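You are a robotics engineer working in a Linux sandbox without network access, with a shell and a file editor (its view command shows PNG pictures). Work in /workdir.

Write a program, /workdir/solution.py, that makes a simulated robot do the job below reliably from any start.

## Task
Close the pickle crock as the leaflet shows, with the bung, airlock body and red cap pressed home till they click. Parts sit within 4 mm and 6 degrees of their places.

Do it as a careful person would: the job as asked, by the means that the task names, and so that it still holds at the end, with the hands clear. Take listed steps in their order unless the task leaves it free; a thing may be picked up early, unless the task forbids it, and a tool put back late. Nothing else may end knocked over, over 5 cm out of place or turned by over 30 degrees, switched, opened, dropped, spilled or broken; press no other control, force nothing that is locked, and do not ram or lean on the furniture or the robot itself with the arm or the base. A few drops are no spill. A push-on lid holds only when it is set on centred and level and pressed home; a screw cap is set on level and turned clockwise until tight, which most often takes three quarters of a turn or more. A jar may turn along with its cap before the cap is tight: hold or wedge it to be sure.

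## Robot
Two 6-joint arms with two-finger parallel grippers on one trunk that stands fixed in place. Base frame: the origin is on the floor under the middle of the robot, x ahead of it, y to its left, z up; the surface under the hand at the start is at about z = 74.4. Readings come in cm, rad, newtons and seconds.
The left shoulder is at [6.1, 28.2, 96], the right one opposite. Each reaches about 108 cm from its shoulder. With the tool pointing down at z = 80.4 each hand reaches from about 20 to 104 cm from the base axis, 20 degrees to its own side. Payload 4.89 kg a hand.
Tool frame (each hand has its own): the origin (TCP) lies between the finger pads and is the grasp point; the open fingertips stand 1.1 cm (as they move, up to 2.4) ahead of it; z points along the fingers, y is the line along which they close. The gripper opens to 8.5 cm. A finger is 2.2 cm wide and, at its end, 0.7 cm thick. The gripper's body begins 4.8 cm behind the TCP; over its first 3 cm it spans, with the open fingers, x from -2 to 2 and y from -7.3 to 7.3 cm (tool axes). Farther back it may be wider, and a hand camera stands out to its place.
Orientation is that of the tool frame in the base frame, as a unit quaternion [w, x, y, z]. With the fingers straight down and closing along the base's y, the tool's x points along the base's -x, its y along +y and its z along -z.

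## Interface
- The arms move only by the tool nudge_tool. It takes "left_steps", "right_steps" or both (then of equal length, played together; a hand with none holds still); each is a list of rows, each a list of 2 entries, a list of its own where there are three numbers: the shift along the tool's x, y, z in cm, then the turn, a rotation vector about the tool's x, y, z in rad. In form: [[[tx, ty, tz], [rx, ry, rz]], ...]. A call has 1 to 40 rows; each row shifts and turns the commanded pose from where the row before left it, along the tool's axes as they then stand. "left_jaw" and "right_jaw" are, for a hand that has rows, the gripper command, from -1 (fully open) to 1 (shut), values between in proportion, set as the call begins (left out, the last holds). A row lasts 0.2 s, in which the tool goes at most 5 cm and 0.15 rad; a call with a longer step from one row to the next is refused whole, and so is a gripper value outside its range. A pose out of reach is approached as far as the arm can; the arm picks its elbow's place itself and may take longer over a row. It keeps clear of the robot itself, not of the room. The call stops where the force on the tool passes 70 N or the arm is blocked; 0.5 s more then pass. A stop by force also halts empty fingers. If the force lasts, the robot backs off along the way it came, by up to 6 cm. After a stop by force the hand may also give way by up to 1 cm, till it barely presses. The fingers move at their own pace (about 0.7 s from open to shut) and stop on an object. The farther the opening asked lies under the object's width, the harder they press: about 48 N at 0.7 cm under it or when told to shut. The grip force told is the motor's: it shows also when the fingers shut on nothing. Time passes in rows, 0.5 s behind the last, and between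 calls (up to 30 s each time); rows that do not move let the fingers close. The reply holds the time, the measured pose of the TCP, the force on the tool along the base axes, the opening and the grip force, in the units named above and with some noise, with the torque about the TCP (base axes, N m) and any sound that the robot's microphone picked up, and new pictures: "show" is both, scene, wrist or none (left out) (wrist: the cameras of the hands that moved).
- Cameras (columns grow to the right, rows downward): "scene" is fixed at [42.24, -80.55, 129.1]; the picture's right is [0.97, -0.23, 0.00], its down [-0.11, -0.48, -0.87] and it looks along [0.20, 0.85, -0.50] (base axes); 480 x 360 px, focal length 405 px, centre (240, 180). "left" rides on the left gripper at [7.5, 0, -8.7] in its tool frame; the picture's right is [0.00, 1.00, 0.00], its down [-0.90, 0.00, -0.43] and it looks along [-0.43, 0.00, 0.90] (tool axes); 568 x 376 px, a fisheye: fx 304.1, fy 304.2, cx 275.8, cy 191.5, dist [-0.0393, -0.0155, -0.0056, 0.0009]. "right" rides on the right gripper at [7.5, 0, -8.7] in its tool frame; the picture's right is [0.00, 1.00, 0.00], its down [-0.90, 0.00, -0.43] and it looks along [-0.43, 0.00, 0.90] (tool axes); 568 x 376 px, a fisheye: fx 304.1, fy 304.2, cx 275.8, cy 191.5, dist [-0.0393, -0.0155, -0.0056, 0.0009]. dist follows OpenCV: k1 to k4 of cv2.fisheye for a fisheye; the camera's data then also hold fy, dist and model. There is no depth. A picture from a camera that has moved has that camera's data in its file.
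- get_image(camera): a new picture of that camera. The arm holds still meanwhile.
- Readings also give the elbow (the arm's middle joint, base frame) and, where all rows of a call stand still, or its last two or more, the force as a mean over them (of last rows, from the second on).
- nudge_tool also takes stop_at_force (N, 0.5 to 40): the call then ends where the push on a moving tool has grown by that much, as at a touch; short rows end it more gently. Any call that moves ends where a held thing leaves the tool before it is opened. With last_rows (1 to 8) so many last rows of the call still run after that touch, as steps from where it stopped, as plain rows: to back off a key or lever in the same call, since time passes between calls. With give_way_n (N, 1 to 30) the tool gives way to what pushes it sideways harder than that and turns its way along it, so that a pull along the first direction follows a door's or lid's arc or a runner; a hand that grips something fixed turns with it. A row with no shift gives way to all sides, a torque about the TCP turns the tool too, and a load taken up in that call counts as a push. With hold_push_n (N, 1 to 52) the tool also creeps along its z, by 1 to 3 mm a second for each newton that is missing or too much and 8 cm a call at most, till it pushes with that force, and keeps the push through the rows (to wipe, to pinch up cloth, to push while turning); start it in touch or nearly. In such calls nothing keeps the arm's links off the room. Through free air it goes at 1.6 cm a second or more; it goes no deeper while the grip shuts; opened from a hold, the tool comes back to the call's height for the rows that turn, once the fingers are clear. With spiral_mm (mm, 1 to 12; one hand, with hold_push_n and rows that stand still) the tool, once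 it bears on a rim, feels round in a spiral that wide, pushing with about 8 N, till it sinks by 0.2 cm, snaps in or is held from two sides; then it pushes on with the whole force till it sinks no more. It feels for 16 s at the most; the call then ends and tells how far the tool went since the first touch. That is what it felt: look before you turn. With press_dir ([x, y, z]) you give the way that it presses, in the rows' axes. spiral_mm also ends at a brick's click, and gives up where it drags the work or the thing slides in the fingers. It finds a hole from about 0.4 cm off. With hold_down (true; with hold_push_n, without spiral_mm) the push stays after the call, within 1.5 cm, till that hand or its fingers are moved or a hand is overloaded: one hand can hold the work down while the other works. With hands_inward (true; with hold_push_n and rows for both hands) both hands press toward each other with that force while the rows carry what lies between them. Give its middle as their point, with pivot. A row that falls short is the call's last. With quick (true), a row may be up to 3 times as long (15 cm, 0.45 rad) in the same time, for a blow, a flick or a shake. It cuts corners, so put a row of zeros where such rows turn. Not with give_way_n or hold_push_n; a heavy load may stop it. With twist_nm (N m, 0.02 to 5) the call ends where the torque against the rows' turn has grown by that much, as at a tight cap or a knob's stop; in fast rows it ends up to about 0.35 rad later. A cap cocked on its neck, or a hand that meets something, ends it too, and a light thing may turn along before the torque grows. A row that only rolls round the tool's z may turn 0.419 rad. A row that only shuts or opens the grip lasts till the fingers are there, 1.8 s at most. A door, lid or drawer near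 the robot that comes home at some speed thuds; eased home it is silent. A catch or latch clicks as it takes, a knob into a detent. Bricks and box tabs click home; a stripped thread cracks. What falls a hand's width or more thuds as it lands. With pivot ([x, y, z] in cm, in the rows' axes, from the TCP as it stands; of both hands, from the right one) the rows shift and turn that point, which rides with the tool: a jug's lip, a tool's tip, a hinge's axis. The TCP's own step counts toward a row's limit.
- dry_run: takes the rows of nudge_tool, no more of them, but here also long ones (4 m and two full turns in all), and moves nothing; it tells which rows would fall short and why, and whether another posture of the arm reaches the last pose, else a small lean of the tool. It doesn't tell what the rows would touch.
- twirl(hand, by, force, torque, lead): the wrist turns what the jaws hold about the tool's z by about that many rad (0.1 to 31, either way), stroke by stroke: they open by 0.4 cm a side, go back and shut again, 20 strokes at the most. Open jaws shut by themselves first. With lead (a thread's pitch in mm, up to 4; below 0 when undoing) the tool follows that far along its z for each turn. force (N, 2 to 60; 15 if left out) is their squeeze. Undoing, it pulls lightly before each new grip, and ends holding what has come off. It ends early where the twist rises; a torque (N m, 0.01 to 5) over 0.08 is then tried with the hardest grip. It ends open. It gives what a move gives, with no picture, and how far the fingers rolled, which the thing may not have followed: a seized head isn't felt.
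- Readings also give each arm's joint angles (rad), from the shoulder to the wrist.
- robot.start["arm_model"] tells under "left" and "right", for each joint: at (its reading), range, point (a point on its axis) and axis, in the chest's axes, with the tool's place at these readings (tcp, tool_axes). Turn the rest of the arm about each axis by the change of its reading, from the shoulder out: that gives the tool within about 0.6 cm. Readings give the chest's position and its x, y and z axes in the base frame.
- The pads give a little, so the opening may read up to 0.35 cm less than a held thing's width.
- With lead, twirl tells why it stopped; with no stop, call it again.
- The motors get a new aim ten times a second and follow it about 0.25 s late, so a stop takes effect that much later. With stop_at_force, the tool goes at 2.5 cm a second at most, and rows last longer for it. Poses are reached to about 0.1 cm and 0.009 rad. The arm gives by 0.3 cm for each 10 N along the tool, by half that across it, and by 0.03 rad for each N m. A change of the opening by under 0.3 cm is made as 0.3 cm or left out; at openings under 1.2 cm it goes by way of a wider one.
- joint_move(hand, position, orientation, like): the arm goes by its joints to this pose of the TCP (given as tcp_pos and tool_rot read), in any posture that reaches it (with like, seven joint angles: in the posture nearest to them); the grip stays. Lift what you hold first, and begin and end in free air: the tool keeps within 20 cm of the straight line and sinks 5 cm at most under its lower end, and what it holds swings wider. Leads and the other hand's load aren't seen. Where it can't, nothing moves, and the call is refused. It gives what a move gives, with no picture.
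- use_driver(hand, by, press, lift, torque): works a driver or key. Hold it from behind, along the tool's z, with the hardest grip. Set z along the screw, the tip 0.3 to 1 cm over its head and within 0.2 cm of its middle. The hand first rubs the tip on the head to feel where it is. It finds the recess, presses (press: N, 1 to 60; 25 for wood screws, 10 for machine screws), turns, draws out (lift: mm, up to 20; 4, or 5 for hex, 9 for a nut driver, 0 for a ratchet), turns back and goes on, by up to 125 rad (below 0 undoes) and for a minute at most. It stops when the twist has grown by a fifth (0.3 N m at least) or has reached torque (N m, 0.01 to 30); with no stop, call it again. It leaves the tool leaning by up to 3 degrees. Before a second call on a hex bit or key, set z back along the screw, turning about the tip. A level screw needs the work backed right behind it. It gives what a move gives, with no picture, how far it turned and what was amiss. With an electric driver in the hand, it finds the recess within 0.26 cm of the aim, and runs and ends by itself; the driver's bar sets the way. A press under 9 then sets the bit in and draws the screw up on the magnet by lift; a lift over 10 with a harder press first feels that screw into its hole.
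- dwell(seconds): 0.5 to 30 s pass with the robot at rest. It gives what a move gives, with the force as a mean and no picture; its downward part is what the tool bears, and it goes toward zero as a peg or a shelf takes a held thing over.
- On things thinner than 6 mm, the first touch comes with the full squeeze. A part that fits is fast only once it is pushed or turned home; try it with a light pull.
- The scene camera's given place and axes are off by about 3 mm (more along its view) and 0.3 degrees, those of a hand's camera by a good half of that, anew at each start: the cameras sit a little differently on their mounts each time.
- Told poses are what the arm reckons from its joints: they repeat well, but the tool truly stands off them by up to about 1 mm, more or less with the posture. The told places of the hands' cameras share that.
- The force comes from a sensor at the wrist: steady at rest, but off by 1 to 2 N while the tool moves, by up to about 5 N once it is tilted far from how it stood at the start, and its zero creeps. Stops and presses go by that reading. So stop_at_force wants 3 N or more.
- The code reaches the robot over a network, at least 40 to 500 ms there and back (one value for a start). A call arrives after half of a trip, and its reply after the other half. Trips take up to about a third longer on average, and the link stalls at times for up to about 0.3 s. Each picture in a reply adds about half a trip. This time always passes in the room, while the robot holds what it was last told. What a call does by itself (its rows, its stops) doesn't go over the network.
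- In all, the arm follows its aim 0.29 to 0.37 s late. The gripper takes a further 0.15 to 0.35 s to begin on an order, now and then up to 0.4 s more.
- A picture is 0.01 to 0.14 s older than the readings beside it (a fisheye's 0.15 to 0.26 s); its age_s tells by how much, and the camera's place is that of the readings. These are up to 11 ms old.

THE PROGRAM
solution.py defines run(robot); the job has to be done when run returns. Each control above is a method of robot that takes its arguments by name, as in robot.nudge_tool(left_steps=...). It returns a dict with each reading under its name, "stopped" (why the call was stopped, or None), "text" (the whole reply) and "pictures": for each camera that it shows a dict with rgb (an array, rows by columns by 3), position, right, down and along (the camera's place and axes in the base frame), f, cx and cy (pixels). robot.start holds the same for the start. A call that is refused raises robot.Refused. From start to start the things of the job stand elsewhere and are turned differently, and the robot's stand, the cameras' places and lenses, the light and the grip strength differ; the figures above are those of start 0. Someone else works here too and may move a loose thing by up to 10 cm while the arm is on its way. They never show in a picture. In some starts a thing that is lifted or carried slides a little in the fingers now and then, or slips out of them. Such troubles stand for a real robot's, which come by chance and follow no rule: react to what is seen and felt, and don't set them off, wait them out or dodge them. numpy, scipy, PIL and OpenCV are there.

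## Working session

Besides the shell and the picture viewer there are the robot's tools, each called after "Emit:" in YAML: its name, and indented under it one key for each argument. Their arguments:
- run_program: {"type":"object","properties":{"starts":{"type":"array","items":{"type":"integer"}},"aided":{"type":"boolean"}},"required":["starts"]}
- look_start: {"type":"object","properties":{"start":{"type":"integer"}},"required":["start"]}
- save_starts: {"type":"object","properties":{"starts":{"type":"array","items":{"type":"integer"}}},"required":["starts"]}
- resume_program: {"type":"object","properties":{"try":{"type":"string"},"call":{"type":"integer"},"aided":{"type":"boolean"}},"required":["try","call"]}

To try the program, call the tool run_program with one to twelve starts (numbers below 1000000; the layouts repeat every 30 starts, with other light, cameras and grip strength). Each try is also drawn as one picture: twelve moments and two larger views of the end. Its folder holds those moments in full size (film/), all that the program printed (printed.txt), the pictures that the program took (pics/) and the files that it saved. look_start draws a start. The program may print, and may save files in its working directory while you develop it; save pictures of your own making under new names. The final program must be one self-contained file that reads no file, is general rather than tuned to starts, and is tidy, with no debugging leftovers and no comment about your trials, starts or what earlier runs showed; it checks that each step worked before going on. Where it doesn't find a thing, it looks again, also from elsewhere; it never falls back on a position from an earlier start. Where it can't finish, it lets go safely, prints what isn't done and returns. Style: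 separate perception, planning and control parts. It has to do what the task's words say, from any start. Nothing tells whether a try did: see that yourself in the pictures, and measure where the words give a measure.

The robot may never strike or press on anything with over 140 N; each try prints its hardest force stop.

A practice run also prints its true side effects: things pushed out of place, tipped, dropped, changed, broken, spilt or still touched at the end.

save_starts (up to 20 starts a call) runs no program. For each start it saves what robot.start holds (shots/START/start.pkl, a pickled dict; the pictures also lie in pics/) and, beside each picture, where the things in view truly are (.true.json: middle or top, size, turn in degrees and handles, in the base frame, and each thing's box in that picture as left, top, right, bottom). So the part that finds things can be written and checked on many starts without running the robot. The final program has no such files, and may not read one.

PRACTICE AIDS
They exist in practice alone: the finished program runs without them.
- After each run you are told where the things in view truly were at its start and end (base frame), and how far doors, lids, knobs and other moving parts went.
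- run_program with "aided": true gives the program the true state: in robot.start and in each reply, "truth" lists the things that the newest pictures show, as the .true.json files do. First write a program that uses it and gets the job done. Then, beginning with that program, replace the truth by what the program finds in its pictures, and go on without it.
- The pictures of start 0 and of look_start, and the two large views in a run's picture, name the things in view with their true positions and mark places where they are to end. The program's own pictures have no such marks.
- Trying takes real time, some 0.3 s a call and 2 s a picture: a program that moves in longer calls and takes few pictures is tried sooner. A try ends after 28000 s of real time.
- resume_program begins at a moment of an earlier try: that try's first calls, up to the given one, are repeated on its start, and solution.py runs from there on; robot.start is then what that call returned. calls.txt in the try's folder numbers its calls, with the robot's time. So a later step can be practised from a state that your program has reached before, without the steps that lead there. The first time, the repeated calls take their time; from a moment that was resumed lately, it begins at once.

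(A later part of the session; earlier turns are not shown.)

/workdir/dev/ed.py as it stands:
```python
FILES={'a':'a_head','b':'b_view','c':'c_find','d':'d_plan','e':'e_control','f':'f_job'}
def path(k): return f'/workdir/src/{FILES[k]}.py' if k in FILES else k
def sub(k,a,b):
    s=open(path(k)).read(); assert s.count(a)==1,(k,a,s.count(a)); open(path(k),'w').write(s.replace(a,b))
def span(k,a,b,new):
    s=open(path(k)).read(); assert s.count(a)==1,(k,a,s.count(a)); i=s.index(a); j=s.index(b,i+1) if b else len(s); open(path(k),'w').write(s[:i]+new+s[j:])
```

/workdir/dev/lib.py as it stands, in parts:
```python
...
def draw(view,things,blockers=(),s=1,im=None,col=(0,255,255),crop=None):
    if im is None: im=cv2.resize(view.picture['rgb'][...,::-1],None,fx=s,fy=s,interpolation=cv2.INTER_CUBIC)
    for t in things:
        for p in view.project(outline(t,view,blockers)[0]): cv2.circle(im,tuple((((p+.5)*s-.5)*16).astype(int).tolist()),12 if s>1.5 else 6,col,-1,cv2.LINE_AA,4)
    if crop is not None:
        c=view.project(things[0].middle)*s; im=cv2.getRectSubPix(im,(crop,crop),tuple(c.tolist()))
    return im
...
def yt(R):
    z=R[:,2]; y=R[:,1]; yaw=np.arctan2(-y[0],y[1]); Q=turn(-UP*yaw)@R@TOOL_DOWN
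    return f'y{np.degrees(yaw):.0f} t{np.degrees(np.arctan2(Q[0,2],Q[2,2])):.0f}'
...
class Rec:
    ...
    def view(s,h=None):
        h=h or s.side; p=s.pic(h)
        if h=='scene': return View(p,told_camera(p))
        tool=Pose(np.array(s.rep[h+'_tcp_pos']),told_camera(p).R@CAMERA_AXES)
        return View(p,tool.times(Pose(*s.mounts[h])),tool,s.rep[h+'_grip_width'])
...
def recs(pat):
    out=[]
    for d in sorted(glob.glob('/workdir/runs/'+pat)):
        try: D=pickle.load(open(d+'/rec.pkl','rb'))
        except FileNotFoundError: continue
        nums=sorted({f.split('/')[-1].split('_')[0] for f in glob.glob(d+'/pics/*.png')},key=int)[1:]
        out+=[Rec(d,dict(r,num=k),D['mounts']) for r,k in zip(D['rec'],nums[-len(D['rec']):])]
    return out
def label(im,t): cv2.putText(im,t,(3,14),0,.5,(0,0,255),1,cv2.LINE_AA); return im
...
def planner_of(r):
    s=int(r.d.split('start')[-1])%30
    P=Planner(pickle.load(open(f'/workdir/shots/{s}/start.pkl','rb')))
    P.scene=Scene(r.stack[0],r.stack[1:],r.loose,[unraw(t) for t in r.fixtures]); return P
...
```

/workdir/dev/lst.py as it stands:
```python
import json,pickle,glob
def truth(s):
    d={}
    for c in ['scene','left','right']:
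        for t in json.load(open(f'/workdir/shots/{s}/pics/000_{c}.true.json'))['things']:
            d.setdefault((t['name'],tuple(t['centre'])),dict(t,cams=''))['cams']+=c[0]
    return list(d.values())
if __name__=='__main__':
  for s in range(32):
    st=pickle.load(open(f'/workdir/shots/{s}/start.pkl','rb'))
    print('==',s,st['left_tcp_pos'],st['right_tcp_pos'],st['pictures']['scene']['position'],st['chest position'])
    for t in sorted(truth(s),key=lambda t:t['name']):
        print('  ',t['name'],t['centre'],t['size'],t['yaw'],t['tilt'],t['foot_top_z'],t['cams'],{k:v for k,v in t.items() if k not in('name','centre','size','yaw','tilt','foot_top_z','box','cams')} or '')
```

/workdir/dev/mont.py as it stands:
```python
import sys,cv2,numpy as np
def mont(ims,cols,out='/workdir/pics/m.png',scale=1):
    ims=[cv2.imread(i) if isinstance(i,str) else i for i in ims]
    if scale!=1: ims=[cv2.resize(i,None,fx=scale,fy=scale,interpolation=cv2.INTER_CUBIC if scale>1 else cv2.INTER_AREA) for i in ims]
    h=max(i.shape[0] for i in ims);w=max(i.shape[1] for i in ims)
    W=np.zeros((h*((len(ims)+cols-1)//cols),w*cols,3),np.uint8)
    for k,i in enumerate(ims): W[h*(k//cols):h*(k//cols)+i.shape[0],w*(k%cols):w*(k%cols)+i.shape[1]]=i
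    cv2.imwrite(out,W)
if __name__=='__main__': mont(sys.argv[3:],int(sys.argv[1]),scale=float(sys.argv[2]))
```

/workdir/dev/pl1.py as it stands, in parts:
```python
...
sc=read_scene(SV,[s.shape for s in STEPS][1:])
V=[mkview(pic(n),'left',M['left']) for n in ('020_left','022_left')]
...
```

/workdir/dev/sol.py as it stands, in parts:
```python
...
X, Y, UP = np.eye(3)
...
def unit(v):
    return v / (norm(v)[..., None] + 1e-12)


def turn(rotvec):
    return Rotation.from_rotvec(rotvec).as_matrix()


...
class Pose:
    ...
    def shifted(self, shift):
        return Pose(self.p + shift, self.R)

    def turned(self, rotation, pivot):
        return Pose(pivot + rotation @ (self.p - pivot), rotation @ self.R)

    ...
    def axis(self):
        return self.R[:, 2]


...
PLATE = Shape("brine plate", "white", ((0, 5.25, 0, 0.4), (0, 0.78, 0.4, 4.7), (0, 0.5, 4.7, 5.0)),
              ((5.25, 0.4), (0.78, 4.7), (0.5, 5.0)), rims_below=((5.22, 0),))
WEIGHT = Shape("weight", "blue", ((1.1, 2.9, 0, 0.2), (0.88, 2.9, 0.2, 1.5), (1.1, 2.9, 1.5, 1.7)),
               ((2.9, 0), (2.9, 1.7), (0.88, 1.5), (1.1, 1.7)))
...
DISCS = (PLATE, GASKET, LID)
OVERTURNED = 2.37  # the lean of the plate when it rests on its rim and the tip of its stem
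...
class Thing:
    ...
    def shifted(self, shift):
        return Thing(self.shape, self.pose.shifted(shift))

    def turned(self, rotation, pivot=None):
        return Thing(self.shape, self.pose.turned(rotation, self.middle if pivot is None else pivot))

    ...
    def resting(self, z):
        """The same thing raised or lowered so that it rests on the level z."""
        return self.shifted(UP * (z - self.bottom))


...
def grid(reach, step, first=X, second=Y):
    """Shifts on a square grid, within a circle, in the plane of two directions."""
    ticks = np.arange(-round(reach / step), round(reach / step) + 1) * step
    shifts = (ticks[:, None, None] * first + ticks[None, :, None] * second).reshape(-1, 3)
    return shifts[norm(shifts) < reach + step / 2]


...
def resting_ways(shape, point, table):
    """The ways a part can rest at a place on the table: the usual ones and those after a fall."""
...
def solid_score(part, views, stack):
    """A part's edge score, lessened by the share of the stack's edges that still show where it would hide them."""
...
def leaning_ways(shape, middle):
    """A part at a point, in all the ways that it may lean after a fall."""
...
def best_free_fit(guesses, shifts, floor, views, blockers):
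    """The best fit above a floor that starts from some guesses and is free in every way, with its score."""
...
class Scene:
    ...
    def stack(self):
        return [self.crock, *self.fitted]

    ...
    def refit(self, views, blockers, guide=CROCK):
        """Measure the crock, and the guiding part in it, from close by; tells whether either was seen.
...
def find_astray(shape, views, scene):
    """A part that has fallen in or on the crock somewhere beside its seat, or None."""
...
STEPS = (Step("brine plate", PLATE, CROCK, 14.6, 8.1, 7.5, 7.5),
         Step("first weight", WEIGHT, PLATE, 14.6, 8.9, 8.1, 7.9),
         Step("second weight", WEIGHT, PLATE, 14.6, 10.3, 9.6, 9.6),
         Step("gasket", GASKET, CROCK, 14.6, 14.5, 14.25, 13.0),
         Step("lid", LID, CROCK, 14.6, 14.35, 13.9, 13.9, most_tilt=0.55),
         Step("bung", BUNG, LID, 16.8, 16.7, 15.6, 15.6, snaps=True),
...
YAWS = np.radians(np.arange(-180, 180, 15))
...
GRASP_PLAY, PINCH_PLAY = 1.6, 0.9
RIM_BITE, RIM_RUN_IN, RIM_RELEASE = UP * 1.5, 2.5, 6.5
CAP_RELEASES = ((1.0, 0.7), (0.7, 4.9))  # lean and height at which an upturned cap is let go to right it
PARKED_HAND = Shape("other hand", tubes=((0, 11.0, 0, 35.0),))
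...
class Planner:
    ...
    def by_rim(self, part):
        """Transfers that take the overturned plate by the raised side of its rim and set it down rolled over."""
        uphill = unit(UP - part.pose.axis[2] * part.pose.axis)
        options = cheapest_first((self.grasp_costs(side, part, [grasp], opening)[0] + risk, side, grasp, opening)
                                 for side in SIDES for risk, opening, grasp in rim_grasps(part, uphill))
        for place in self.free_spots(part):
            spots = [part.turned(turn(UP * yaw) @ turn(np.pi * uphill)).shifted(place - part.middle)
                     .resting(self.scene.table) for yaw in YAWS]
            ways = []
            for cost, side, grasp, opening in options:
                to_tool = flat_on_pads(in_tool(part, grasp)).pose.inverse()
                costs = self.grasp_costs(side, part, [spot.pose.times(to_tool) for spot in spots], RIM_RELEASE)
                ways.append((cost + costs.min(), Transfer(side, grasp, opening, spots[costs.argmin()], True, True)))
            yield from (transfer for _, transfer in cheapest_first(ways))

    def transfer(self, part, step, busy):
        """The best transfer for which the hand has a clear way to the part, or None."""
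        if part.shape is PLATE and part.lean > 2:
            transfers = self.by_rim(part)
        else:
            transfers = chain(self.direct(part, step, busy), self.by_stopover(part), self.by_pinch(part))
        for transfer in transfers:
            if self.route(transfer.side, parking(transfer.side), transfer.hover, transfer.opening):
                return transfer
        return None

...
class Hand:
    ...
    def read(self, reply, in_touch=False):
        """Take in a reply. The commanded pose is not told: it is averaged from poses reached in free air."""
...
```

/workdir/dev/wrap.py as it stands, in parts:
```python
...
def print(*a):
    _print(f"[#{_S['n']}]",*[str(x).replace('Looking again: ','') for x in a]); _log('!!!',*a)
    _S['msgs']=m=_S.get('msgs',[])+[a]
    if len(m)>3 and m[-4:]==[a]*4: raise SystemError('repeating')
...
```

```bash
cd /workdir && cat src/c_find.py
```

```text
def ramp(value, zero, one):
    return np.clip((value - zero) / (one - zero), 0, 1)


def likeness(colour, rgb):
    """How much (0 to 1) balanced picture values look like a named colour."""
    r, g, b = np.moveaxis(np.log((rgb + 10) / (TABLE_RGB + 10).astype(np.float32)), -1, 0)
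    if colour == "blue":
        return ramp(b - g, 0.1, 0.28) * ramp(b - r, 0.05, 0.35)
    if colour == "green":
        return ramp(g - r, 0.04, 0.17) * ramp(g - b, 0.03, 0.12)
    if colour == "red":
        return ramp(r - g, 0.3, 0.6) * ramp(b - g, -0.18, -0.04)
    if colour == "orange":
        return ramp(r - g, 0.3, 0.55) * ramp(g - b, 0.03, 0.18) * ramp(r, -0.4, -0.1)
    if colour == "brown":
        return ramp(r - g, 0.2, 0.45) * ramp(g - b, -0.06, 0.08)
    if colour == "wood":
        return ramp(g - b, 0.07, 0.18) * ramp(r - g, 0.55, 0.4) * ramp(r - g, 0.05, 0.12) * ramp(g, -0.35, -0.1)
    if colour == "black":
        return ramp(np.maximum(np.maximum(r, g), b), -0.45, -0.8)
    if colour == "white":
        return ramp(np.minimum(r - 0.12, b), -0.02, 0.2) * ramp(r - g, 0.04, 0.11)
    if colour == "teal":
        return ramp(r - g, 0.16, 0.03) * ramp(g, -0.7, -0.25)
    if colour == "paper":
        return ramp(r - g, 0.04, 0.12)
    return ramp(abs(r - g), 0.26, 0.16) * ramp(abs(b - g), 0.2, 0.12) * ramp(g, -0.9, -0.6)


def resting_ways(shape, point, table):
    """The ways a part can rest at a place on the table: the usual ones and those after a fall."""
    standing = upright(shape, point, table)

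    def leaning(lean, yaws):
        return [standing.turned(turn(UP * yaw) @ turn(Y * lean)).resting(table) for yaw in yaws]

    around = np.radians(np.arange(0, 360, 10))
    if shape is BODY:
        return leaning(np.pi / 2, around), leaning(np.pi, [0])
    if shape is FLOAT:
        return [standing], leaning(np.pi, [0]) + leaning(np.pi / 2, around)
    if shape is BUNG:
        return [standing], leaning(np.pi, [0]) + leaning(np.pi / 2, around) + leaning(1.0, around)
    if shape is CAP:
        return [standing], leaning(np.pi, [0]) + leaning(np.pi / 2, around)
    if shape is WEIGHT:
        return [standing], leaning(np.pi / 2, around[:18])
    if shape is PLATE:
        return [standing], [way.shifted(at_height(point - way.pose.p, 0)) for way in leaning(OVERTURNED, around)]
    return [standing], []


def stem_score(body, view, blockers):
    """How clearly the two sides of the airlock body's stem show."""
    spoke = STEM_RADIUS * unit(np.cross(UP, body.pose.inward(view.camera.p)))
    sides = Shape("stem", BODY.colour, edges=tuple((side + UP * 0.1, side + UP * 1.9) for side in (spoke, -spoke)))
    barrel = Thing(Shape("barrel", tubes=BODY.tubes[2:]), body.pose)
    shifts = grid(0.2, 0.04, view.camera.R[:, 0], view.camera.R[:, 1])
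    return edge_scores(Thing(sides, body.pose), [view], shifts, [barrel, *blockers]).max()


def right_way_round(part, views, blockers=(), margin=0.0):
    """A part as it was fitted, or flipped if it is the airlock body and its stem shows better at the other end."""
    if part.shape is not BODY:
        return part
    gain = sum(stem_score(part.flipped(), view, blockers) - stem_score(part, view, blockers) for view in views)
    return part.flipped() if gain > margin else part


def right_way_up(part, views):
    """A part as it was fitted in close views; a cap or float is upside down just if the rim of its mouth shows."""
    if part.shape not in (CAP, FLOAT) or np.sin(part.lean) > 0.6:
        return part
    standing, upside_down = sorted((part, part.flipped().resting(part.bottom)), key=lambda way: way.lean)
    mouth = Thing(Shape("mouth", rims=part.shape.rims[:1]), upside_down.pose)
    shows = np.mean([edge_scores(mouth, [view], grid(0.1, 0.025)).max() for view in views]) > 0.21
    return upside_down if shows else standing


class TableMap:
    """Several views laid over each other on a level grid, to search the worktop for things."""

    CELL = 0.4
    XS, YS = np.arange(22, 122, CELL), np.arange(-86, 86, CELL)

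    def __init__(self, views, table, blockers=()):
        self.views, self.table, self.blockers = views, table, blockers
        self.cells = np.stack([*np.meshgrid(self.XS, self.YS, indexing="ij"),
                               np.full((len(self.XS), len(self.YS)), table)], -1)
        self.levels = {}

    def layers(self, height):
        """Each view's colours and weights on the grid, at a height over the table."""
        if height not in self.levels:
            points = self.cells + UP * height
            self.levels[height] = []
            for view in self.views:
                ray = view.camera.p - points
                weight = view.sees(points, self.blockers) * unit(ray)[..., 2] * 40 / np.maximum(norm(ray), 30)
                self.levels[height].append((sample(view.colours, view.project(points)), weight))
        return self.levels[height]

    def evidence(self, colour, height):
        total, weights = 0, 0.05
        for rgb, weight in self.layers(height):
            total = total + weight * (self.sheen(rgb) if colour == "glass" else likeness(colour, rgb))
            weights = weights + weight
        return (total / weights).astype(np.float32)

    @staticmethod
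    def sheen(rgb):
        """Clear plastic shows as a patch a little bluer, and in streaks lighter, than the worktop round it."""
        def over_ground(values, scale):
            coded = np.clip(values * scale + 128, 0, 255).astype(np.uint8)
            return (coded.astype(np.float32) - cv2.medianBlur(coded, 27)) / scale

        _, g, b = np.moveaxis(np.log((rgb + 10) / 166), -1, 0)
        bluer, lighter = over_ground(b - g, 600), over_ground(g, 200)
        return (ramp(bluer + 0.1 * np.clip(lighter, -0.1, 0.15), 0.005, 0.035) * ramp(bluer, 0.2, 0.12)
                * likeness("dull", rgb))

    def disc_mean(self, values, inner, outer):
        ticks = np.arange(-int(outer / self.CELL), int(outer / self.CELL) + 1) * self.CELL
        radius = np.hypot(*np.meshgrid(ticks, ticks))
        kernel = ((radius >= inner) & (radius <= outer)).astype(np.float32)
        return cv2.filter2D(values, -1, kernel / kernel.sum(), borderType=cv2.BORDER_CONSTANT)

    def candidates(self, shape, others, count=4):
        """Places where the shape's colour stands out from the worktop, best first, with a rating."""
        height = 14.0 if shape is CROCK else 1.3
        radius = {BODY: 2.2, HOLDER: 3.8, FLOAT: 1.3}.get(shape, shape.radius)
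        colour = self.evidence(shape.colour, height)
        rating = self.disc_mean(colour, 5.5 if shape in (CROCK, GASKET) else 0, radius)
        rating -= self.disc_mean(colour, radius + 1.2, radius + 2.6)
        if shape is GASKET:
            rating -= self.disc_mean(colour, 0, 4.5)
        rating *= self.disc_mean(self.evidence("dull", height), radius + 1.2, radius + 3.5)
        for other in others:
            gap = footprint_gap(other, self.cells)
            in_ring = (other.shape is GASKET) & (gap < -2 - radius)
            rating *= ramp(gap, 1.5, 6) if other.shape is WORKTOP else (gap > 0.6 * radius) | in_ring
        peaks = np.argwhere((rating == ndimage.maximum_filter(rating, 11)) & (rating > 0.04))
        peaks = sorted(map(tuple, peaks), key=lambda cell: -rating[cell])[:count]
        return [(self.cells[cell], rating[cell]) for cell in peaks if rating[cell] > 0.3 * rating[peaks[0]]]

    def find(self, shape, others=()):
        """The best match of a round part that is none of the others, or None."""
        best, best_rating = None, 0
        for point, rating in self.candidates(shape, others):
            thing, score = self.fit_at(shape, point, fallen=0.75)
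            if score > least_score(shape) and score * np.sqrt(rating) > best_rating:
                best, best_rating = thing, score * np.sqrt(rating)
        return best

    def fit_at(self, shape, point, fallen=0.95):
        """The best fit of a part near a point, with its score; a fallen part's score counts less."""
        views = [view for view in self.views if view.sees(point + UP * [[1], [shape.height]], self.blockers).any()]
        views = sorted(views, key=lambda view: norm(view.camera.p - point))[:5]
        shifts = grid(2.4 if shape is BODY else max(1.5, 0.35 * shape.radius), 0.2)
        fits = []
        for guesses, favour in zip(resting_ways(shape, point, self.table), (1.0, fallen)):
            if guesses:
                thing = best_match(guesses, views, shifts, self.blockers)
                thing = refine(thing, views, (1, 1, 0, 0, 0, 0.2), self.blockers)
                if thing.on_its_side:
                    thing = right_way_round(thing, views, self.blockers)
                    thing = refine(thing, views, (1, 1, 0, 0, 0, 0.2), self.blockers)
                fits.append((thing, favour * edge_score(thing, views, self.blockers)))
        return max(fits, key=lambda fit: fit[1])

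    def blind_spot(self, things, near, tried):
        """A free place on the worktop that the views show badly: near a point and away from those tried."""
        blind = np.exp(-sum(weight for _, weight in self.layers(1.3)))
        for thing in things:
            blind *= footprint_gap(thing, self.cells) > 1
        for place in tried:
            blind *= norm(self.cells - place) > 12
        rating = self.disc_mean(blind, 0, 2.5) / (1 + (norm(self.cells - near) / 20) ** 2)
        return self.cells[np.unravel_index(rating.argmax(), rating.shape)]

    def find_crock(self):
        """The crock with its height left free, which also tells the level of the table."""
        fits = []
        for point, _ in self.candidates(CROCK, (), 3):
            guesses = [upright(CROCK, point, self.table + rise) for rise in np.arange(-2.0, 1.7, 0.4)]
            views = sorted(self.views, key=lambda view: norm(view.camera.p + 15 * X - point))[:5]
            crock = refine(best_match(guesses, views, grid(2.0, 0.25)), self.views, (1, 1, 1, 0, 0, 0))
            fits.append((crock, edge_score(crock, self.views)))
        crock, score = max(fits, key=lambda fit: fit[1], default=(None, 0))
        return crock if score > least_score(CROCK) else None

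    def find_holder(self, others):
        places = [point for point, rating in self.candidates(HOLDER, others, 1) if rating > 0.15]
        return upright(HOLDER, places[0], self.table) if places else None

    def find_worktop(self):
        """The worktop in front of the robot, found by its front and side edges, where its colour ends."""
        seen = sum(weight for _, weight in self.layers(0.0)) > 0.2
        cells, colour = self.cells[seen], self.evidence(WORKTOP.colour, 0.0)[seen]

        def rises(direction, places):
            """How clearly the colour sets in at lines across a direction."""
            along = cells @ direction
            order = along.argsort()
            marks = np.searchsorted(along[order], places + np.array([[-2.0], [0.0], [2.0]]))
            sums, counts = np.diff(np.r_[0, colour[order].cumsum()][marks], axis=0), np.diff(marks, axis=0)
            return np.diff(sums / (counts + 1), axis=0)[0] * counts.min(0)

        fronts, middles = np.arange(22, 56, self.CELL), np.arange(-30, 30, self.CELL)
        guesses = []
        for R in turn(UP * np.radians(np.arange(-25, 25.1, 0.5))[:, None]):
            front = rises(R[:, 0], fronts)
            sides = rises(R[:, 1], middles - WORKTOP_HALF_WIDTH) - rises(R[:, 1], middles + WORKTOP_HALF_WIDTH)
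            origin = R @ [fronts[front.argmax()], middles[sides.argmax()], self.table]
            guesses.append((front.max() + sides.max(), Pose(origin, R)))
        return Thing(WORKTOP, max(guesses, key=lambda guess: guess[0])[1])

    def find_leaflet(self, worktop):
        """The leaflet, found by its lower edge: a wide strip of paper with worktop before and beside it."""
        paper = self.evidence("paper", 1.3)
        ahead, aside, _ = np.moveaxis(worktop.pose.inward(self.cells), -1, 0)
        rear = (ahead > WORKTOP_DEPTH / 2) & (ahead < WORKTOP_DEPTH) & (abs(aside) < WORKTOP_HALF_WIDTH / 2)
        ticks = np.arange(-70, 71) * self.CELL
        offsets = np.stack([*np.meshgrid(ticks, ticks, indexing="ij"), np.zeros((141, 141))], -1)
        guesses = []
        for yaw in np.radians(np.arange(-36, 37, 2)):
            ahead, aside, _ = np.moveaxis(offsets @ turn(UP * yaw), -1, 0)
            within, strip = abs(aside) < LEAFLET_HALF_WIDTH, (ahead > 0) & (ahead < 6)
            zones = (strip & within, (ahead < 0) & (ahead > -4) & within, strip & ~within & (abs(aside) < 26))
            kernel = sum(share * zone / zone.sum() for share, zone in zip((1, -0.6, -0.4), zones))
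            rating = cv2.filter2D(paper, -1, kernel.astype(np.float32), borderType=cv2.BORDER_REPLICATE)
            cell = np.unravel_index((rating * rear).argmax(), rating.shape)
            guesses.append((rating[cell], Thing(LEAFLET, Pose(self.cells[cell], turn(UP * yaw)))))
        rating, leaflet = max(guesses, key=lambda guess: guess[0])
        if rating < 0.2:
            return None
        turned = [leaflet.turned(turn(UP * yaw)) for yaw in np.radians(np.arange(-3, 3.1, 1))]
        return refine(best_match(turned, self.views, grid(2.4, 0.3), self.blockers), self.views,
                      (1, 1, 0, 0, 0, 0.1), self.blockers)


def least_score(shape):
    """The least share of a shape's outline that has to show for it to count as seen."""
    return 0.09 if shape is BODY else 0.2


def footprint_gap(thing, points):
    """How far points lie, seen from above, outside the ground that a thing covers, or inside the worktop."""
    ahead, aside, _ = np.moveaxis(thing.pose.inward(points), -1, 0)
    if thing.shape is WORKTOP:
        return np.min([ahead, WORKTOP_DEPTH - ahead, WORKTOP_HALF_WIDTH - abs(aside)], 0)
    if thing.shape is LEAFLET:
        return np.maximum(-ahead, abs(aside) - LEAFLET_HALF_WIDTH)
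    reach = max(thing.shape.radius, np.sin(thing.lean) * thing.shape.height / 2)
    return norm((points - thing.middle)[..., :2]) - reach


def find_near(thing, views, reach, blockers=(), rise=0.0):
    """A resting thing within reach of where it is expected, or None; rise frees its height."""
    guesses = [thing.shifted(UP * rise * way) for way in ((0, 1, -1) if rise else (0,))]
    if thing.on_its_side:
        guesses = [thing.turned(turn(UP * yaw)) for yaw in np.radians(np.arange(-9, 10, 3))]
    found = best_match(guesses, views, grid(reach, max(0.08, reach / 16)), blockers)
    found = refine(found, views, (1, 1, rise, 0, 0, 0.2 * thing.on_its_side), blockers)
    return found if edge_score(found, views, blockers) > least_score(thing.shape) else None


def solid_score(part, views, stack):
    """A part's edge score, lessened by the share of the stack's edges that still show where it would hide them."""
    sums = np.zeros(2)
    for thing in stack:
        others = [other for other in stack if other is not thing]
        for blockers, sign in ((others, 1), (others + [part], -1)):
            sums += sign * np.hstack(edge_support(thing, views, NO_SHIFT, blockers))
    return edge_score(part, views, stack) - 0.55 * sums[0] / (sums[1] + FEW_POINTS)


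def leaning_ways(shape, middle):
    """A part at a point, in all the ways that it may lean after a fall."""
    standing = upright(shape, middle, middle[2] - shape.height / 2)
    leans = np.arange(0, 0.8, 0.15) if shape in DISCS else np.pi / 10 * np.arange(6 if shape is WEIGHT else 11)
    if shape is PLATE:
        leans = [*leans, *(OVERTURNED + np.array([-0.15, 0, 0.15, 0.3]))]
    return [standing.turned(turn(heading(yaw) * lean)) for lean in leans
            for yaw in np.linspace(0, 2 * np.pi, int(max(20, 8 * shape.radius) * np.sin(lean)) + 1, endpoint=False)]


def best_free_fit(guesses, shifts, floor, views, blockers):
    """The best fit above a floor that starts from some guesses and is free in every way, with its score."""
    parts = matches(guesses, views, shifts, blockers)[:12]
    for _ in range(2):
        parts = [refine(part, views, (1, 1, 1, 0.3, 0.3, 0.3), blockers) for part in parts]
    scores = [solid_score(part, views, blockers) * (part.bottom > floor - 0.4) for part in parts]
    return right_way_up(right_way_round(parts[np.argmax(scores)], views, blockers, 0.1), views), max(scores)


def fit_freely(shape, middle, floor, views, blockers):
    """The best fit of a part near a point and above a floor, however it leans, with its score."""
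    shifts = np.concatenate([grid(1.25, 0.25) + UP * rise for rise in np.arange(-1.2, 1.3, 0.4)])
    return best_free_fit(leaning_ways(shape, middle), shifts, floor, views, blockers)


def across_sight(thing, found, views):
    """A picture tells little along its line of sight, so a small shift counts only across that line."""
    shift = found.middle - thing.middle
    sight = unit(thing.point(thing.shape.height) - views[0].camera.p)
    return found if norm(shift) > 0.8 else thing.shifted(at_height(shift - (shift @ sight) * sight, 0))


def find_in_hand(expected, views):
    """A carried part: where it is expected, unless all views show that it has slid or also turned in the fingers."""
    tool, opening = views[0].tool, views[0].opening
    if expected.shape is BUNG:
        views = [view.narrowed(min(1.0, (opening + 0.05) / (2 * BUNG.radius))) for view in views]
    pivot = tool.outward(UP * (fingertip(opening) - 0.6))
    shifts = grid(1.2, 0.08, tool.R[:, 0], tool.R[:, 2])
    turned = [expected.turned(turn(tool.R[:, 1] * tilt), pivot) for tilt in np.radians(np.arange(-18, 19, 3))]
    ways = ((expected, (0.01, 0.01, 0.01, 0, 0.002, 0), 1.35),
            (best_match([expected], views, shifts, doubt=0.2), (0.1, 0.05, 0.1, 0, 0.002, 0), 1.2),
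            (best_match(turned, views, shifts, doubt=0.2), (0.2, 0.05, 0.2, 0.005, 0.1, 0.005), 1.0))
    fits = [(refine(guess, views, freedom, frame=tool.R, pivot=pivot), favour) for guess, freedom, favour in ways]
    part = max(fits, key=lambda fit: fit[1] * min(edge_score(fit[0], [view]) for view in views))[0]
    return right_way_round(part, views, margin=0.14 * len(views))


def colour_share(thing, views, blockers=()):
    """How much (0 to 1) a round thing's colour shows where the thing is taken to be."""
    ring = np.array([heading(yaw) for yaw in np.linspace(0, 2 * np.pi, 24, endpoint=False)])
    points = thing.pose.outward(np.concatenate([ring * (inner + outer) / 2 + UP * high
                                                for inner, outer, _, high in thing.shape.tubes]))
    shares = [likeness(thing.shape.colour, sample(view.colours, view.project(points)))[view.sees(points, blockers)]
              for view in views]
    return np.concatenate([*shares, [0.0]]).mean()


def find_on_crock(seat, views, top, stack):
    """A part that was let go over its seat: in it, hanging askew, or lying at the height top. None if absent."""
    shape = seat.shape
    askew = [seat.resting(top)] + [seat.turned(turn(heading(yaw) * lean)).resting(seat.pose.p[2])
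                                   for yaw in np.radians(np.arange(0, 360, 30)) for lean in (0.06, 0.12, 0.2)]
    best, best_score = None, 0.65 * least_score(shape)
    for guesses, shifts, favour in (([seat], grid(0.5, 0.07), 1.2), (askew, grid(1.8, 0.15), 1.0)):
        part = refine(best_match(guesses, views, shifts, stack), views, (1, 1, 0.1, 0.02, 0.02, 0), stack)
        score = favour * solid_score(part, views, stack)
        if score > best_score and (shape not in (GASKET, FLOAT) or colour_share(part, views, stack) > 0.25):
            best, best_score = part, score
    return best


@dataclass
class Scene:
    """What is known: the crock with the parts set in it, the loose parts, and what is to be left alone."""
    crock: Thing
    fitted: list
    loose: list
    fixtures: list

    @property
    def table(self):
        return self.crock.pose.p[2]

    @property
    def stack(self):
        return [self.crock, *self.fitted]

    def chart(self, views, level=0.0):
        """A map of the worktop, or of a level over it, as far as the views show it past the crock and the leaflet."""
        return TableMap(views, self.table + level, self.stack + self.fixed(LEAFLET))

    def fixed(self, shape):
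        return [thing for thing in self.fixtures if thing.shape is shape]

    def things(self, without=()):
        return [thing for thing in self.stack + self.loose + self.fixtures if thing not in without]

    def fitted_part(self, shape):
        return next((part for part in self.fitted if part.shape is shape), None)

    def loose_parts(self, shape):
        return [part for part in self.loose if part.shape is shape]

    def on_crock(self, part):
        return part.middle[2] > self.table + CROCK.height / 2

    def move_crock(self, crock):
        """Take over a new measure of the crock; its foot gives the level of the table."""
        shift = crock.pose.p - self.crock.pose.p
        self.fitted = [part.shifted(shift) for part in self.fitted]
        self.loose = [part.shifted(shift * UP) for part in self.loose]
        self.crock = crock

    def update(self, part, found):
        """Put a new measure of a loose part in its place; with None, take the part off the table."""
        self.loose.remove(min((thing for thing in self.loose if thing.shape is part.shape),
                              key=lambda thing: norm(thing.middle - part.middle)))
        self.loose += [found] if found else []
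        return found

    def crock_elsewhere(self, view, held):
        """The crock's best match within the distance that it may have been moved, with its score."""
        guesses = [self.crock.shifted(shift) for shift in grid(10.5, 3)]
        crock = refine(best_match(guesses, [view], grid(2.2, 0.2), held), [view], (1, 1, 0, 0, 0, 0), held)
        inside = [part.shifted(crock.pose.p - self.crock.pose.p) for part in self.fitted]
        return crock, edge_score(crock, [view], inside + held) * (len(outline(crock, view)[0]) > 2 * FEW_POINTS)

    def follow_crock(self, views, held):
        """Take over the crock's new place if the views show it clearly elsewhere."""
        staying = 0
        for view in views:
            doubt = 0.02 * norm(view.camera.p - self.crock.middle)
            shifts = grid(doubt, doubt / 10, view.camera.R[:, 0], view.camera.R[:, 1])
            staying = max(staying, edge_scores(self.crock, [view], shifts, self.fitted + held).max())
        if staying < 1.5 * least_score(CROCK):
            crock, score = max((self.crock_elsewhere(view, held) for view in views), key=lambda fit: fit[1])
            if score > 1.4 * max(staying, least_score(CROCK)):
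                self.move_crock(crock)

    def refit(self, views, blockers, guide=CROCK):
        """Measure the crock, and the guiding part in it, from close by; tells whether either was seen.

        While the crock is bare, enough of it shows to tell its distance too.
        """
        bare = self.fitted_part(GASKET) is None
        crock = find_near(self.crock, views, 1.2, self.fitted + blockers, rise=0.2 * bare)
        if crock:
            self.move_crock(crock if bare else across_sight(self.crock, crock, views))
        part = self.fitted_part(guide)
        found = part and self.measured(part, views, blockers)
        if found:
            self.fitted[self.fitted.index(part)] = found
        return bool(crock or found)

    def measured(self, part, views, blockers=()):
        """A part in the crock, with its place corrected as far as the views tell; None if they don't show it."""
        found = find_near(part, views, 0.3, [thing for thing in self.stack if thing is not part] + list(blockers))
        return found and across_sight(part, found, views)


def find_astray(shape, views, scene):
    """A part that has fallen in or on the crock somewhere beside its seat, or None."""
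    crock = scene.crock
    bed = scene.fitted_part(LID) or scene.fitted_part(PLATE) or crock
    floor = bed.pose.p[2] + bed.shape.tubes[0][3]
    if shape in DISCS:
        on_rim = upright(shape, crock.middle, scene.table + CROCK.height)
        places = [best_match([on_rim], views, grid(9, 0.25), scene.stack).middle]
    else:
        places = at_height(crock.middle, floor + shape.radius) + grid(5.5, 0.5)
        places = places[footprint_gap(scene.fitted_part(shape) or upright(FLOAT, crock.middle, floor), places) > 0]
        colour = np.min([sample(cv2.GaussianBlur(likeness(shape.colour, view.colours), (0, 0), 6 * shape.radius),
                                view.project(places)) for view in views], 0)
        top = max(part.point(part.shape.height)[2] for part in scene.fitted)
        places = [at_height(crock.middle, top + 0.8), *spread_out(places[np.argsort(-colour)], 1.8, 4)]
    places += [part.middle for part in scene.loose_parts(shape) if scene.on_crock(part)]
    fits = [fit_freely(shape, place, floor, views, scene.stack) for place in places]
    if shape is PLATE:
        aslant = [way.resting(floor) for way in leaning_ways(shape, crock.middle) if 0.25 < way.lean < 1]
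        overturned = resting_ways(shape, crock.middle, floor)[1]
        fits += [best_free_fit(ways, grid(2.6, 0.2), floor, views, scene.stack) for ways in (aslant, overturned)]
    scores = [score * (colour_share(part, views, scene.stack) > 0.2) for part, score in fits]
    return fits[np.argmax(scores)][0] if max(scores) > 0.21 else None


def find_closely(expected, views, scene):
    """How a loose part lies: on the table, on the holder or propped up on something. None if it doesn't show."""
    shape, charts = expected.shape, [scene.chart(views)]
    charts += [scene.chart(views, HOLDER.height) for holder in scene.fixed(HOLDER)
               if footprint_gap(holder, expected.middle) < 1]
    places = [place for place, _ in charts[0].candidates(shape, scene.things([expected]), 2)
              if norm(place - expected.middle) < 12] + [expected.middle]
    part, score = max((chart.fit_at(shape, at_height(place, chart.table)) for chart in charts for place in places),
                      key=lambda fit: fit[1])
    if score < 0.3:
        middles = (part.middle, upright(shape, places[0], scene.table).middle)
        propped, propped_score = max((fit_freely(shape, middle + 0.5 * UP, scene.table, views, scene.stack)
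                                      for middle in middles), key=lambda fit: fit[1])
        if propped_score > max(1.6 * score, 0.3):
            return propped
    return right_way_up(part, views) if score > CLOSE_SCORE else None


def read_scene(views, wanted, earlier=None):
    """Find the crock, the wanted shapes and what else stands on the table; None without a crock."""
    crock = TableMap(views, earlier.table if earlier else TABLE_GUESS).find_crock()
    if crock is None:
        return None
    scene = Scene(crock, [], [], [])
    if earlier:
        scene = replace(earlier, loose=[], fixtures=[])
        scene.move_crock(refine(crock.resting(earlier.table), views, (1, 1, 0, 0, 0, 0)))
    chart = scene.chart(views)
    worktop = earlier.fixed(WORKTOP)[0] if earlier else chart.find_worktop()
    scene.fixtures += filter(None, [worktop, chart.find_leaflet(worktop)])
    chart = scene.chart(views)
    for shape in (GASKET, LID, PLATE, WEIGHT, HOLDER, CAP, FLOAT, BUNG, BODY):
        for _ in range(wanted.count(shape)):
            scene.loose += filter(None, [chart.find(shape, scene.things())])
        if shape is HOLDER:
            scene.fixtures += filter(None, [chart.find_holder(scene.things())])
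    return scene
```

```bash
cd /workdir && ls runs/037_start840012/pics | grep png | sed -n 1,30p | tr '\n' ' '; cat > /tmp/p.py <<'E'
from lib import *
ims=[]
for d in ['840012','840001','840004','840017','840022']:
    R=recs('037_start'+d)
    L=open(R[0].d+'/log.txt').read()
    print(d,[l for l in L.split('\n') if l.startswith((' astray',' on_crock','   astray')) or 'astray' in l or 'closely' in l][:4])
    if d=='840012':
        for r in R[6:8]+R[12:16]:
            v=r.view(); ims.append(label(draw(v,[r.stack[0]],s=2,crop=560),r.num))
mont(ims,3)
E
dev/py
```

```text
000_left.png 000_right.png 000_scene.png 001_left.png 001_right.png 002_left.png 002_right.png 004_left.png 004_right.png 005_left.png 005_right.png 012_right.png 012_scene.png 020_right.png 020_scene.png 023_right.png 023_scene.png 025_right.png 025_scene.png 028_left.png 028_right.png 029_left.png 029_right.png 031_left.png 031_right.png 032_left.png 032_right.png 037_right.png 037_scene.png 039_right.png 840012 ['    find_astray None', '    find_closely brine plate@[ 81.09 -35.78  77.22] lean150 sc0.35', '    find_astray None', '    find_closely brine plate@[ 81.1  -35.76  77.27] lean149 sc0.31']
840001 ['    find_astray None', '    find_closely brine plate@[59.5  16.22 75.98] lean0 sc0.49', '    find_astray brine plate@[82.06 28.8  83.01] lean136', '    find_closely brine plate@[61.14 18.66 75.98] lean0 sc0.49']
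840004 ['    find_astray brine plate@[ 65.03 -11.76  83.85] lean136', '    find_closely brine plate@[58.55 10.4  76.79] lean0 sc0.49']
840017 ['    find_astray brine plate@[61.88  0.38 84.32] lean137', '    find_closely brine plate@[52.56 22.75 77.29] lean0 sc0.45']
840022 ['    find_astray brine plate@[62.49 12.33 82.6 ] lean136', '    find_closely brine plate@[ 68.02 -11.48  75.56] lean0 sc0.47']
```

View /workdir/pics/m.png

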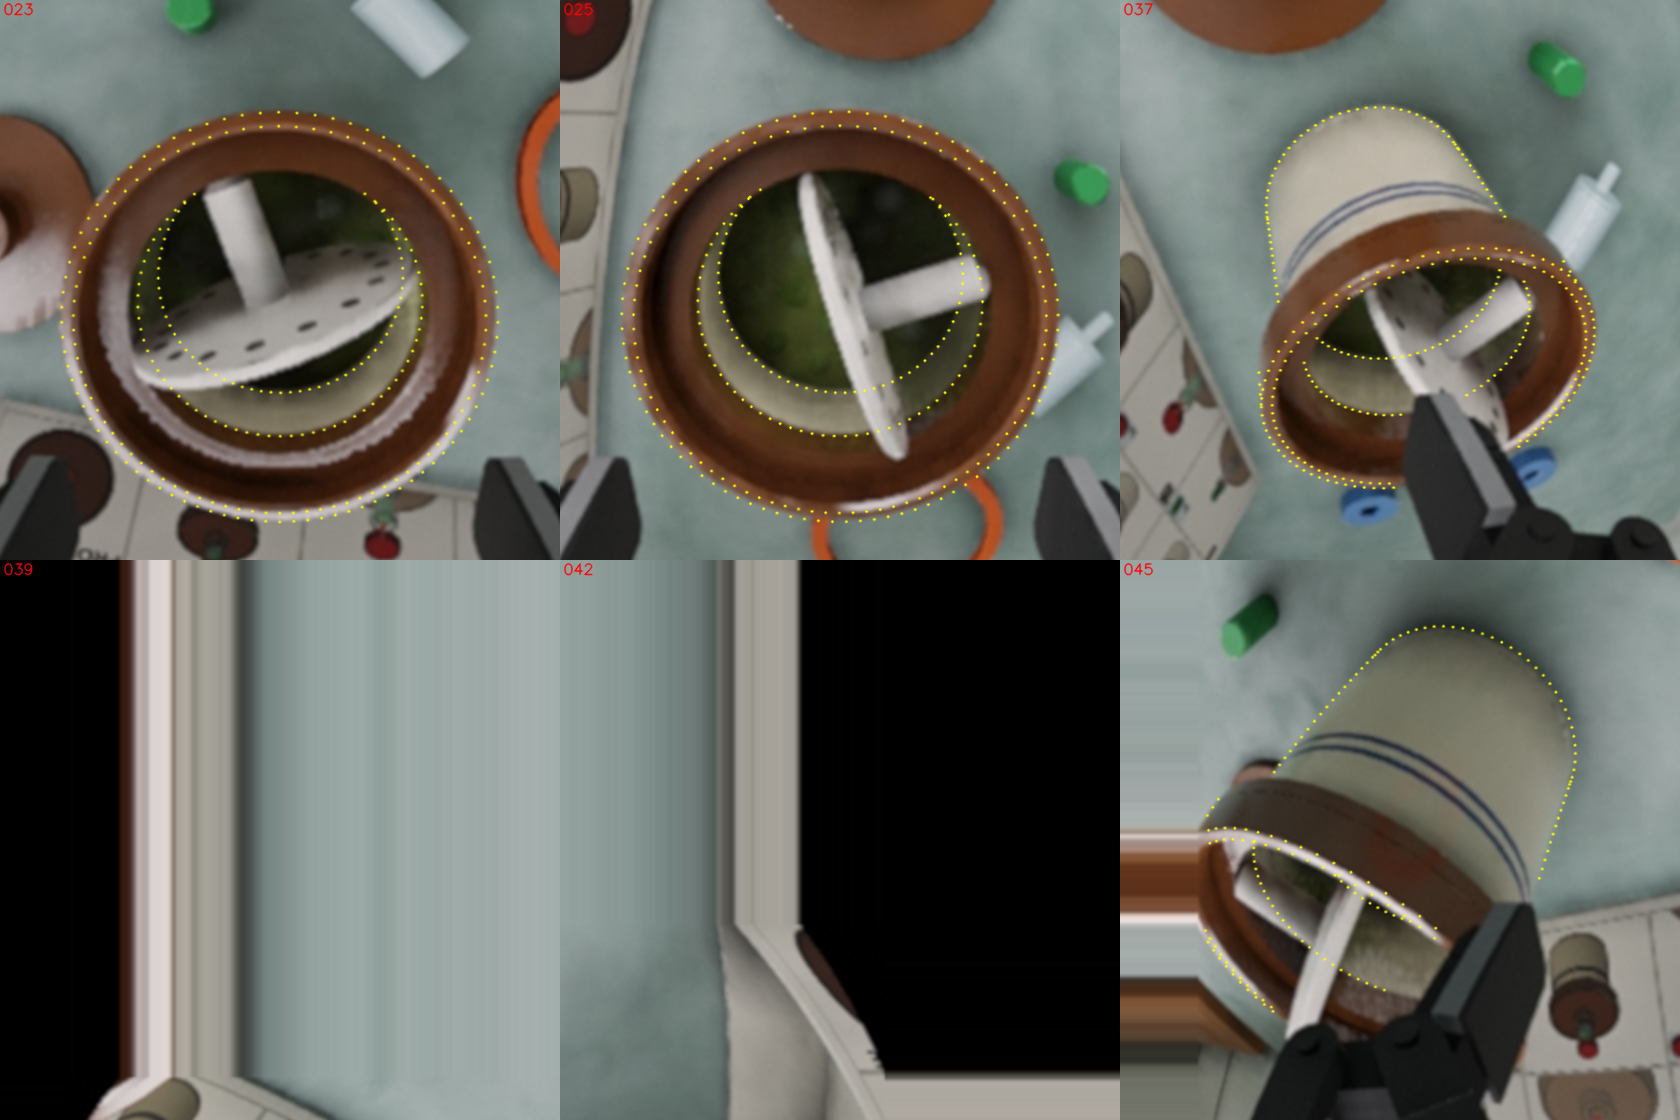

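```bash
cd /workdir && cat > /tmp/e.py <<'E'
from ed import *
sub('c','''    leans = np.arange(0, 0.8, 0.15) if shape in DISCS else np.pi / 10 * np.arange(6 if shape is WEIGHT else 11)
    if shape is PLATE:
        leans = [*leans, *(OVERTURNED + np.array([-0.15, 0, 0.15, 0.3]))]
''','''    if shape in DISCS:
        leans = np.arange(0, OVERTURNED + 0.4 if shape is PLATE else 0.8, 0.148)
    else:
        leans = np.pi / 10 * np.arange(6 if shape is WEIGHT else 11)
''')
sub('c','''        aslant = [way.resting(floor) for way in leaning_ways(shape, crock.middle) if 0.25 < way.lean < 1]
        overturned = resting_ways(shape, crock.middle, floor)[1]
        fits += [best_free_fit(ways, grid(2.6, 0.2), floor, views, scene.stack) for ways in (aslant, overturned)]
''','''        ways = [way.shifted(crock.middle - way.pose.p).resting(floor) for way in leaning_ways(shape, crock.middle)]
        for least in np.arange(0.2, OVERTURNED, 0.5):
            alike = [way for way in ways if least < way.lean < least + 0.5]
            fits.append(best_free_fit(alike, grid(2.6, 0.2), floor, views, scene.stack))
''')
sub('d','''        """Transfers that take the overturned plate by the raised side of its rim and set it down rolled over."""
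        uphill = unit(UP - part.pose.axis[2] * part.pose.axis)
''','''        """Transfers that take the tipped plate by the raised side of its rim and set it down to fall right way up."""
        uphill = unit(UP - part.pose.axis[2] * part.pose.axis)
        righting = turn(np.cross(part.pose.axis, uphill) * (part.lean - RIM_LEAN))
''')
sub('d','''            spots = [part.turned(turn(UP * yaw) @ turn(np.pi * uphill)).shifted(place - part.middle)
                     .resting(self.scene.table) for yaw in YAWS]
''','''            spots = [part.turned(turn(UP * yaw) @ righting).shifted(place - part.middle).resting(self.scene.table)
                     for yaw in YAWS]
''')
sub('d','RIM_BITE, RIM_RUN_IN, RIM_RELEASE = UP * 1.5, 2.5, 6.5\n','''RIM_BITE, RIM_RUN_IN = UP * 1.5, 2.5
RIM_LEAN, RIM_RELEASE = 0.77, 6.5  # lean and opening at which a plate held by its rim is let go
''')
sub('d','part.shape is PLATE and part.lean > 2:','part.shape is PLATE and part.lean > 1:')
E
dev/py /tmp/e.py; cat dev/pl1.py; cat > /tmp/p.py <<'E'
from lib import *
ims=[]
for d in ['840012','840001','840004','840017','840022']:
    R=recs('037_start'+d)
    idx=[i for i in range(len(R)-1) if R[i].stack and 'look_at' in R[i].where and 'look_at' in R[i+1].where and 'find_again' in R[i].where and 'search' not in R[i].where] if hasattr(R[0],'where') else None
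    print(d,idx,R[0].__dict__.keys())
E
dev/py
```

```text
from lib import *
d='036_start840009'
def pic(n):
    p=json.load(open(f'/workdir/runs/{d}/pics/{n}.json')); p['rgb']=np.ascontiguousarray(cv2.imread(f'/workdir/runs/{d}/pics/{n}.png')[...,::-1]); return p
M={h:find_mount([pic(f'{k}_{h}') for k in '000 001 002 003 005'.split()]) for h in SIDES}
SV=[mkview(pic(f'{k}_{h}'),h,M[h]) for h in SIDES for k in '000 001 002 003 005'.split()]
sc=read_scene(SV,[s.shape for s in STEPS][1:])
V=[mkview(pic(n),'left',M['left']) for n in ('020_left','022_left')]
sc.refit(V,[])
840012 None dict_keys(['n', 'who', 'side', 'step', 'rep', 'held', 'stack', 'loose', 'fixtures', 'table', 'num', 'd', 'mounts'])
840001 None dict_keys(['n', 'who', 'side', 'step', 'rep', 'held', 'stack', 'loose', 'fixtures', 'table', 'num', 'd', 'mounts'])
840004 None dict_keys(['n', 'who', 'side', 'step', 'rep', 'held', 'stack', 'loose', 'fixtures', 'table', 'num', 'd', 'mounts'])
840017 None dict_keys(['n', 'who', 'side', 'step', 'rep', 'held', 'stack', 'loose', 'fixtures', 'table', 'num', 'd', 'mounts'])
840022 None dict_keys(['n', 'who', 'side', 'step', 'rep', 'held', 'stack', 'loose', 'fixtures', 'table', 'num', 'd', 'mounts'])
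```

```bash
cd /workdir && cat > /tmp/p.py <<'E'
from lib import *
exec(open('/workdir/dev/pl1.py').read())
ims=[]
t=time.time(); a=find_astray(PLATE,V,sc); print('840009',a.middle,np.degrees(a.lean),time.time()-t); ims.append(draw(V[0],[a],sc.stack,s=2,crop=500))
for d in ['840012','840001','840004','840017','840022']:
    R=recs('037_start'+d)
    ok=lambda r:'find_again>look_at' in r.who
    i=0;n=0
    while i<len(R)-1 and n<3:
        if ok(R[i]) and ok(R[i+1]):
            P=planner_of(R[i+1]); V=[R[i].view(),R[i+1].view()]; P.scene.loose=[]; P.scene.refit(V,[])
            t=time.time(); a=find_astray(PLATE,V,P.scene); dt=time.time()-t
            if a:
                P.scene.loose=[a]; tr=P.transfer(a,STEPS[0],R[i].side)
                print(d,a.middle,round(np.degrees(a.lean)),round(solid_score(a,V,P.scene.stack),2),round(dt,1),tr and (tr.side,yt(tr.grasp.R),tr.opening,tr.stopover.lean,tr.stopover.middle),round(time.time()-t,1))
                ims.append(draw(V[0],[a],P.scene.stack,s=2,crop=500))
            else: print(d,None,dt)
            i+=1;n+=1
        i+=1
mont(ims,4)
E
dev/py
```

```text
840009 [70.552  3.656 83.376] 136.1124163003219 21.520450115203857
840012 [ 80.749 -19.09   87.155] 90 0.34 22.6 ('right', 'y-71 t0', 1.5, 0.7700000000008057, array([ 58.495, -13.105,  79.903])) 22.9
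840012 [ 81.086 -18.962  87.103] 102 0.28 22.7 ('right', 'y-75 t-0', 1.5, 0.7700000000010252, array([ 58.493, -13.139,  79.916])) 23.2
840012 [ 80.892 -19.04   87.3  ] 86 0.27 23.0 ('right', 'y-70 t0', 1.5, 0.7700000000007345, array([ 58.522, -13.085,  79.896])) 23.3
840001 None 24.049018144607544
840001 [82.051 28.802 83.001] 136 0.47 23.0 ('left', 'y-77 t-0', 2.04, 0.7700000000023344, array([60.283, 16.52 , 78.924])) 23.2
840004 [ 65.035 -11.765  83.829] 136 0.47 22.8 ('right', 'y72 t-0', 2.04, 0.7700000000023279, array([59.41 , 12.824, 79.737])) 23.0
840017 [61.88   0.388 84.329] 136 0.51 23.4 ('right', 'y62 t0', 1.77, 0.7700000000023361, array([53.347, 24.359, 80.237])) 23.6
840022 [62.485 12.272 82.615] 136 0.47 22.9 ('left', 'y-93 t-0', 1.77, 0.7700000000023104, array([ 66.557, -12.86 ,  78.502])) 23.1
```

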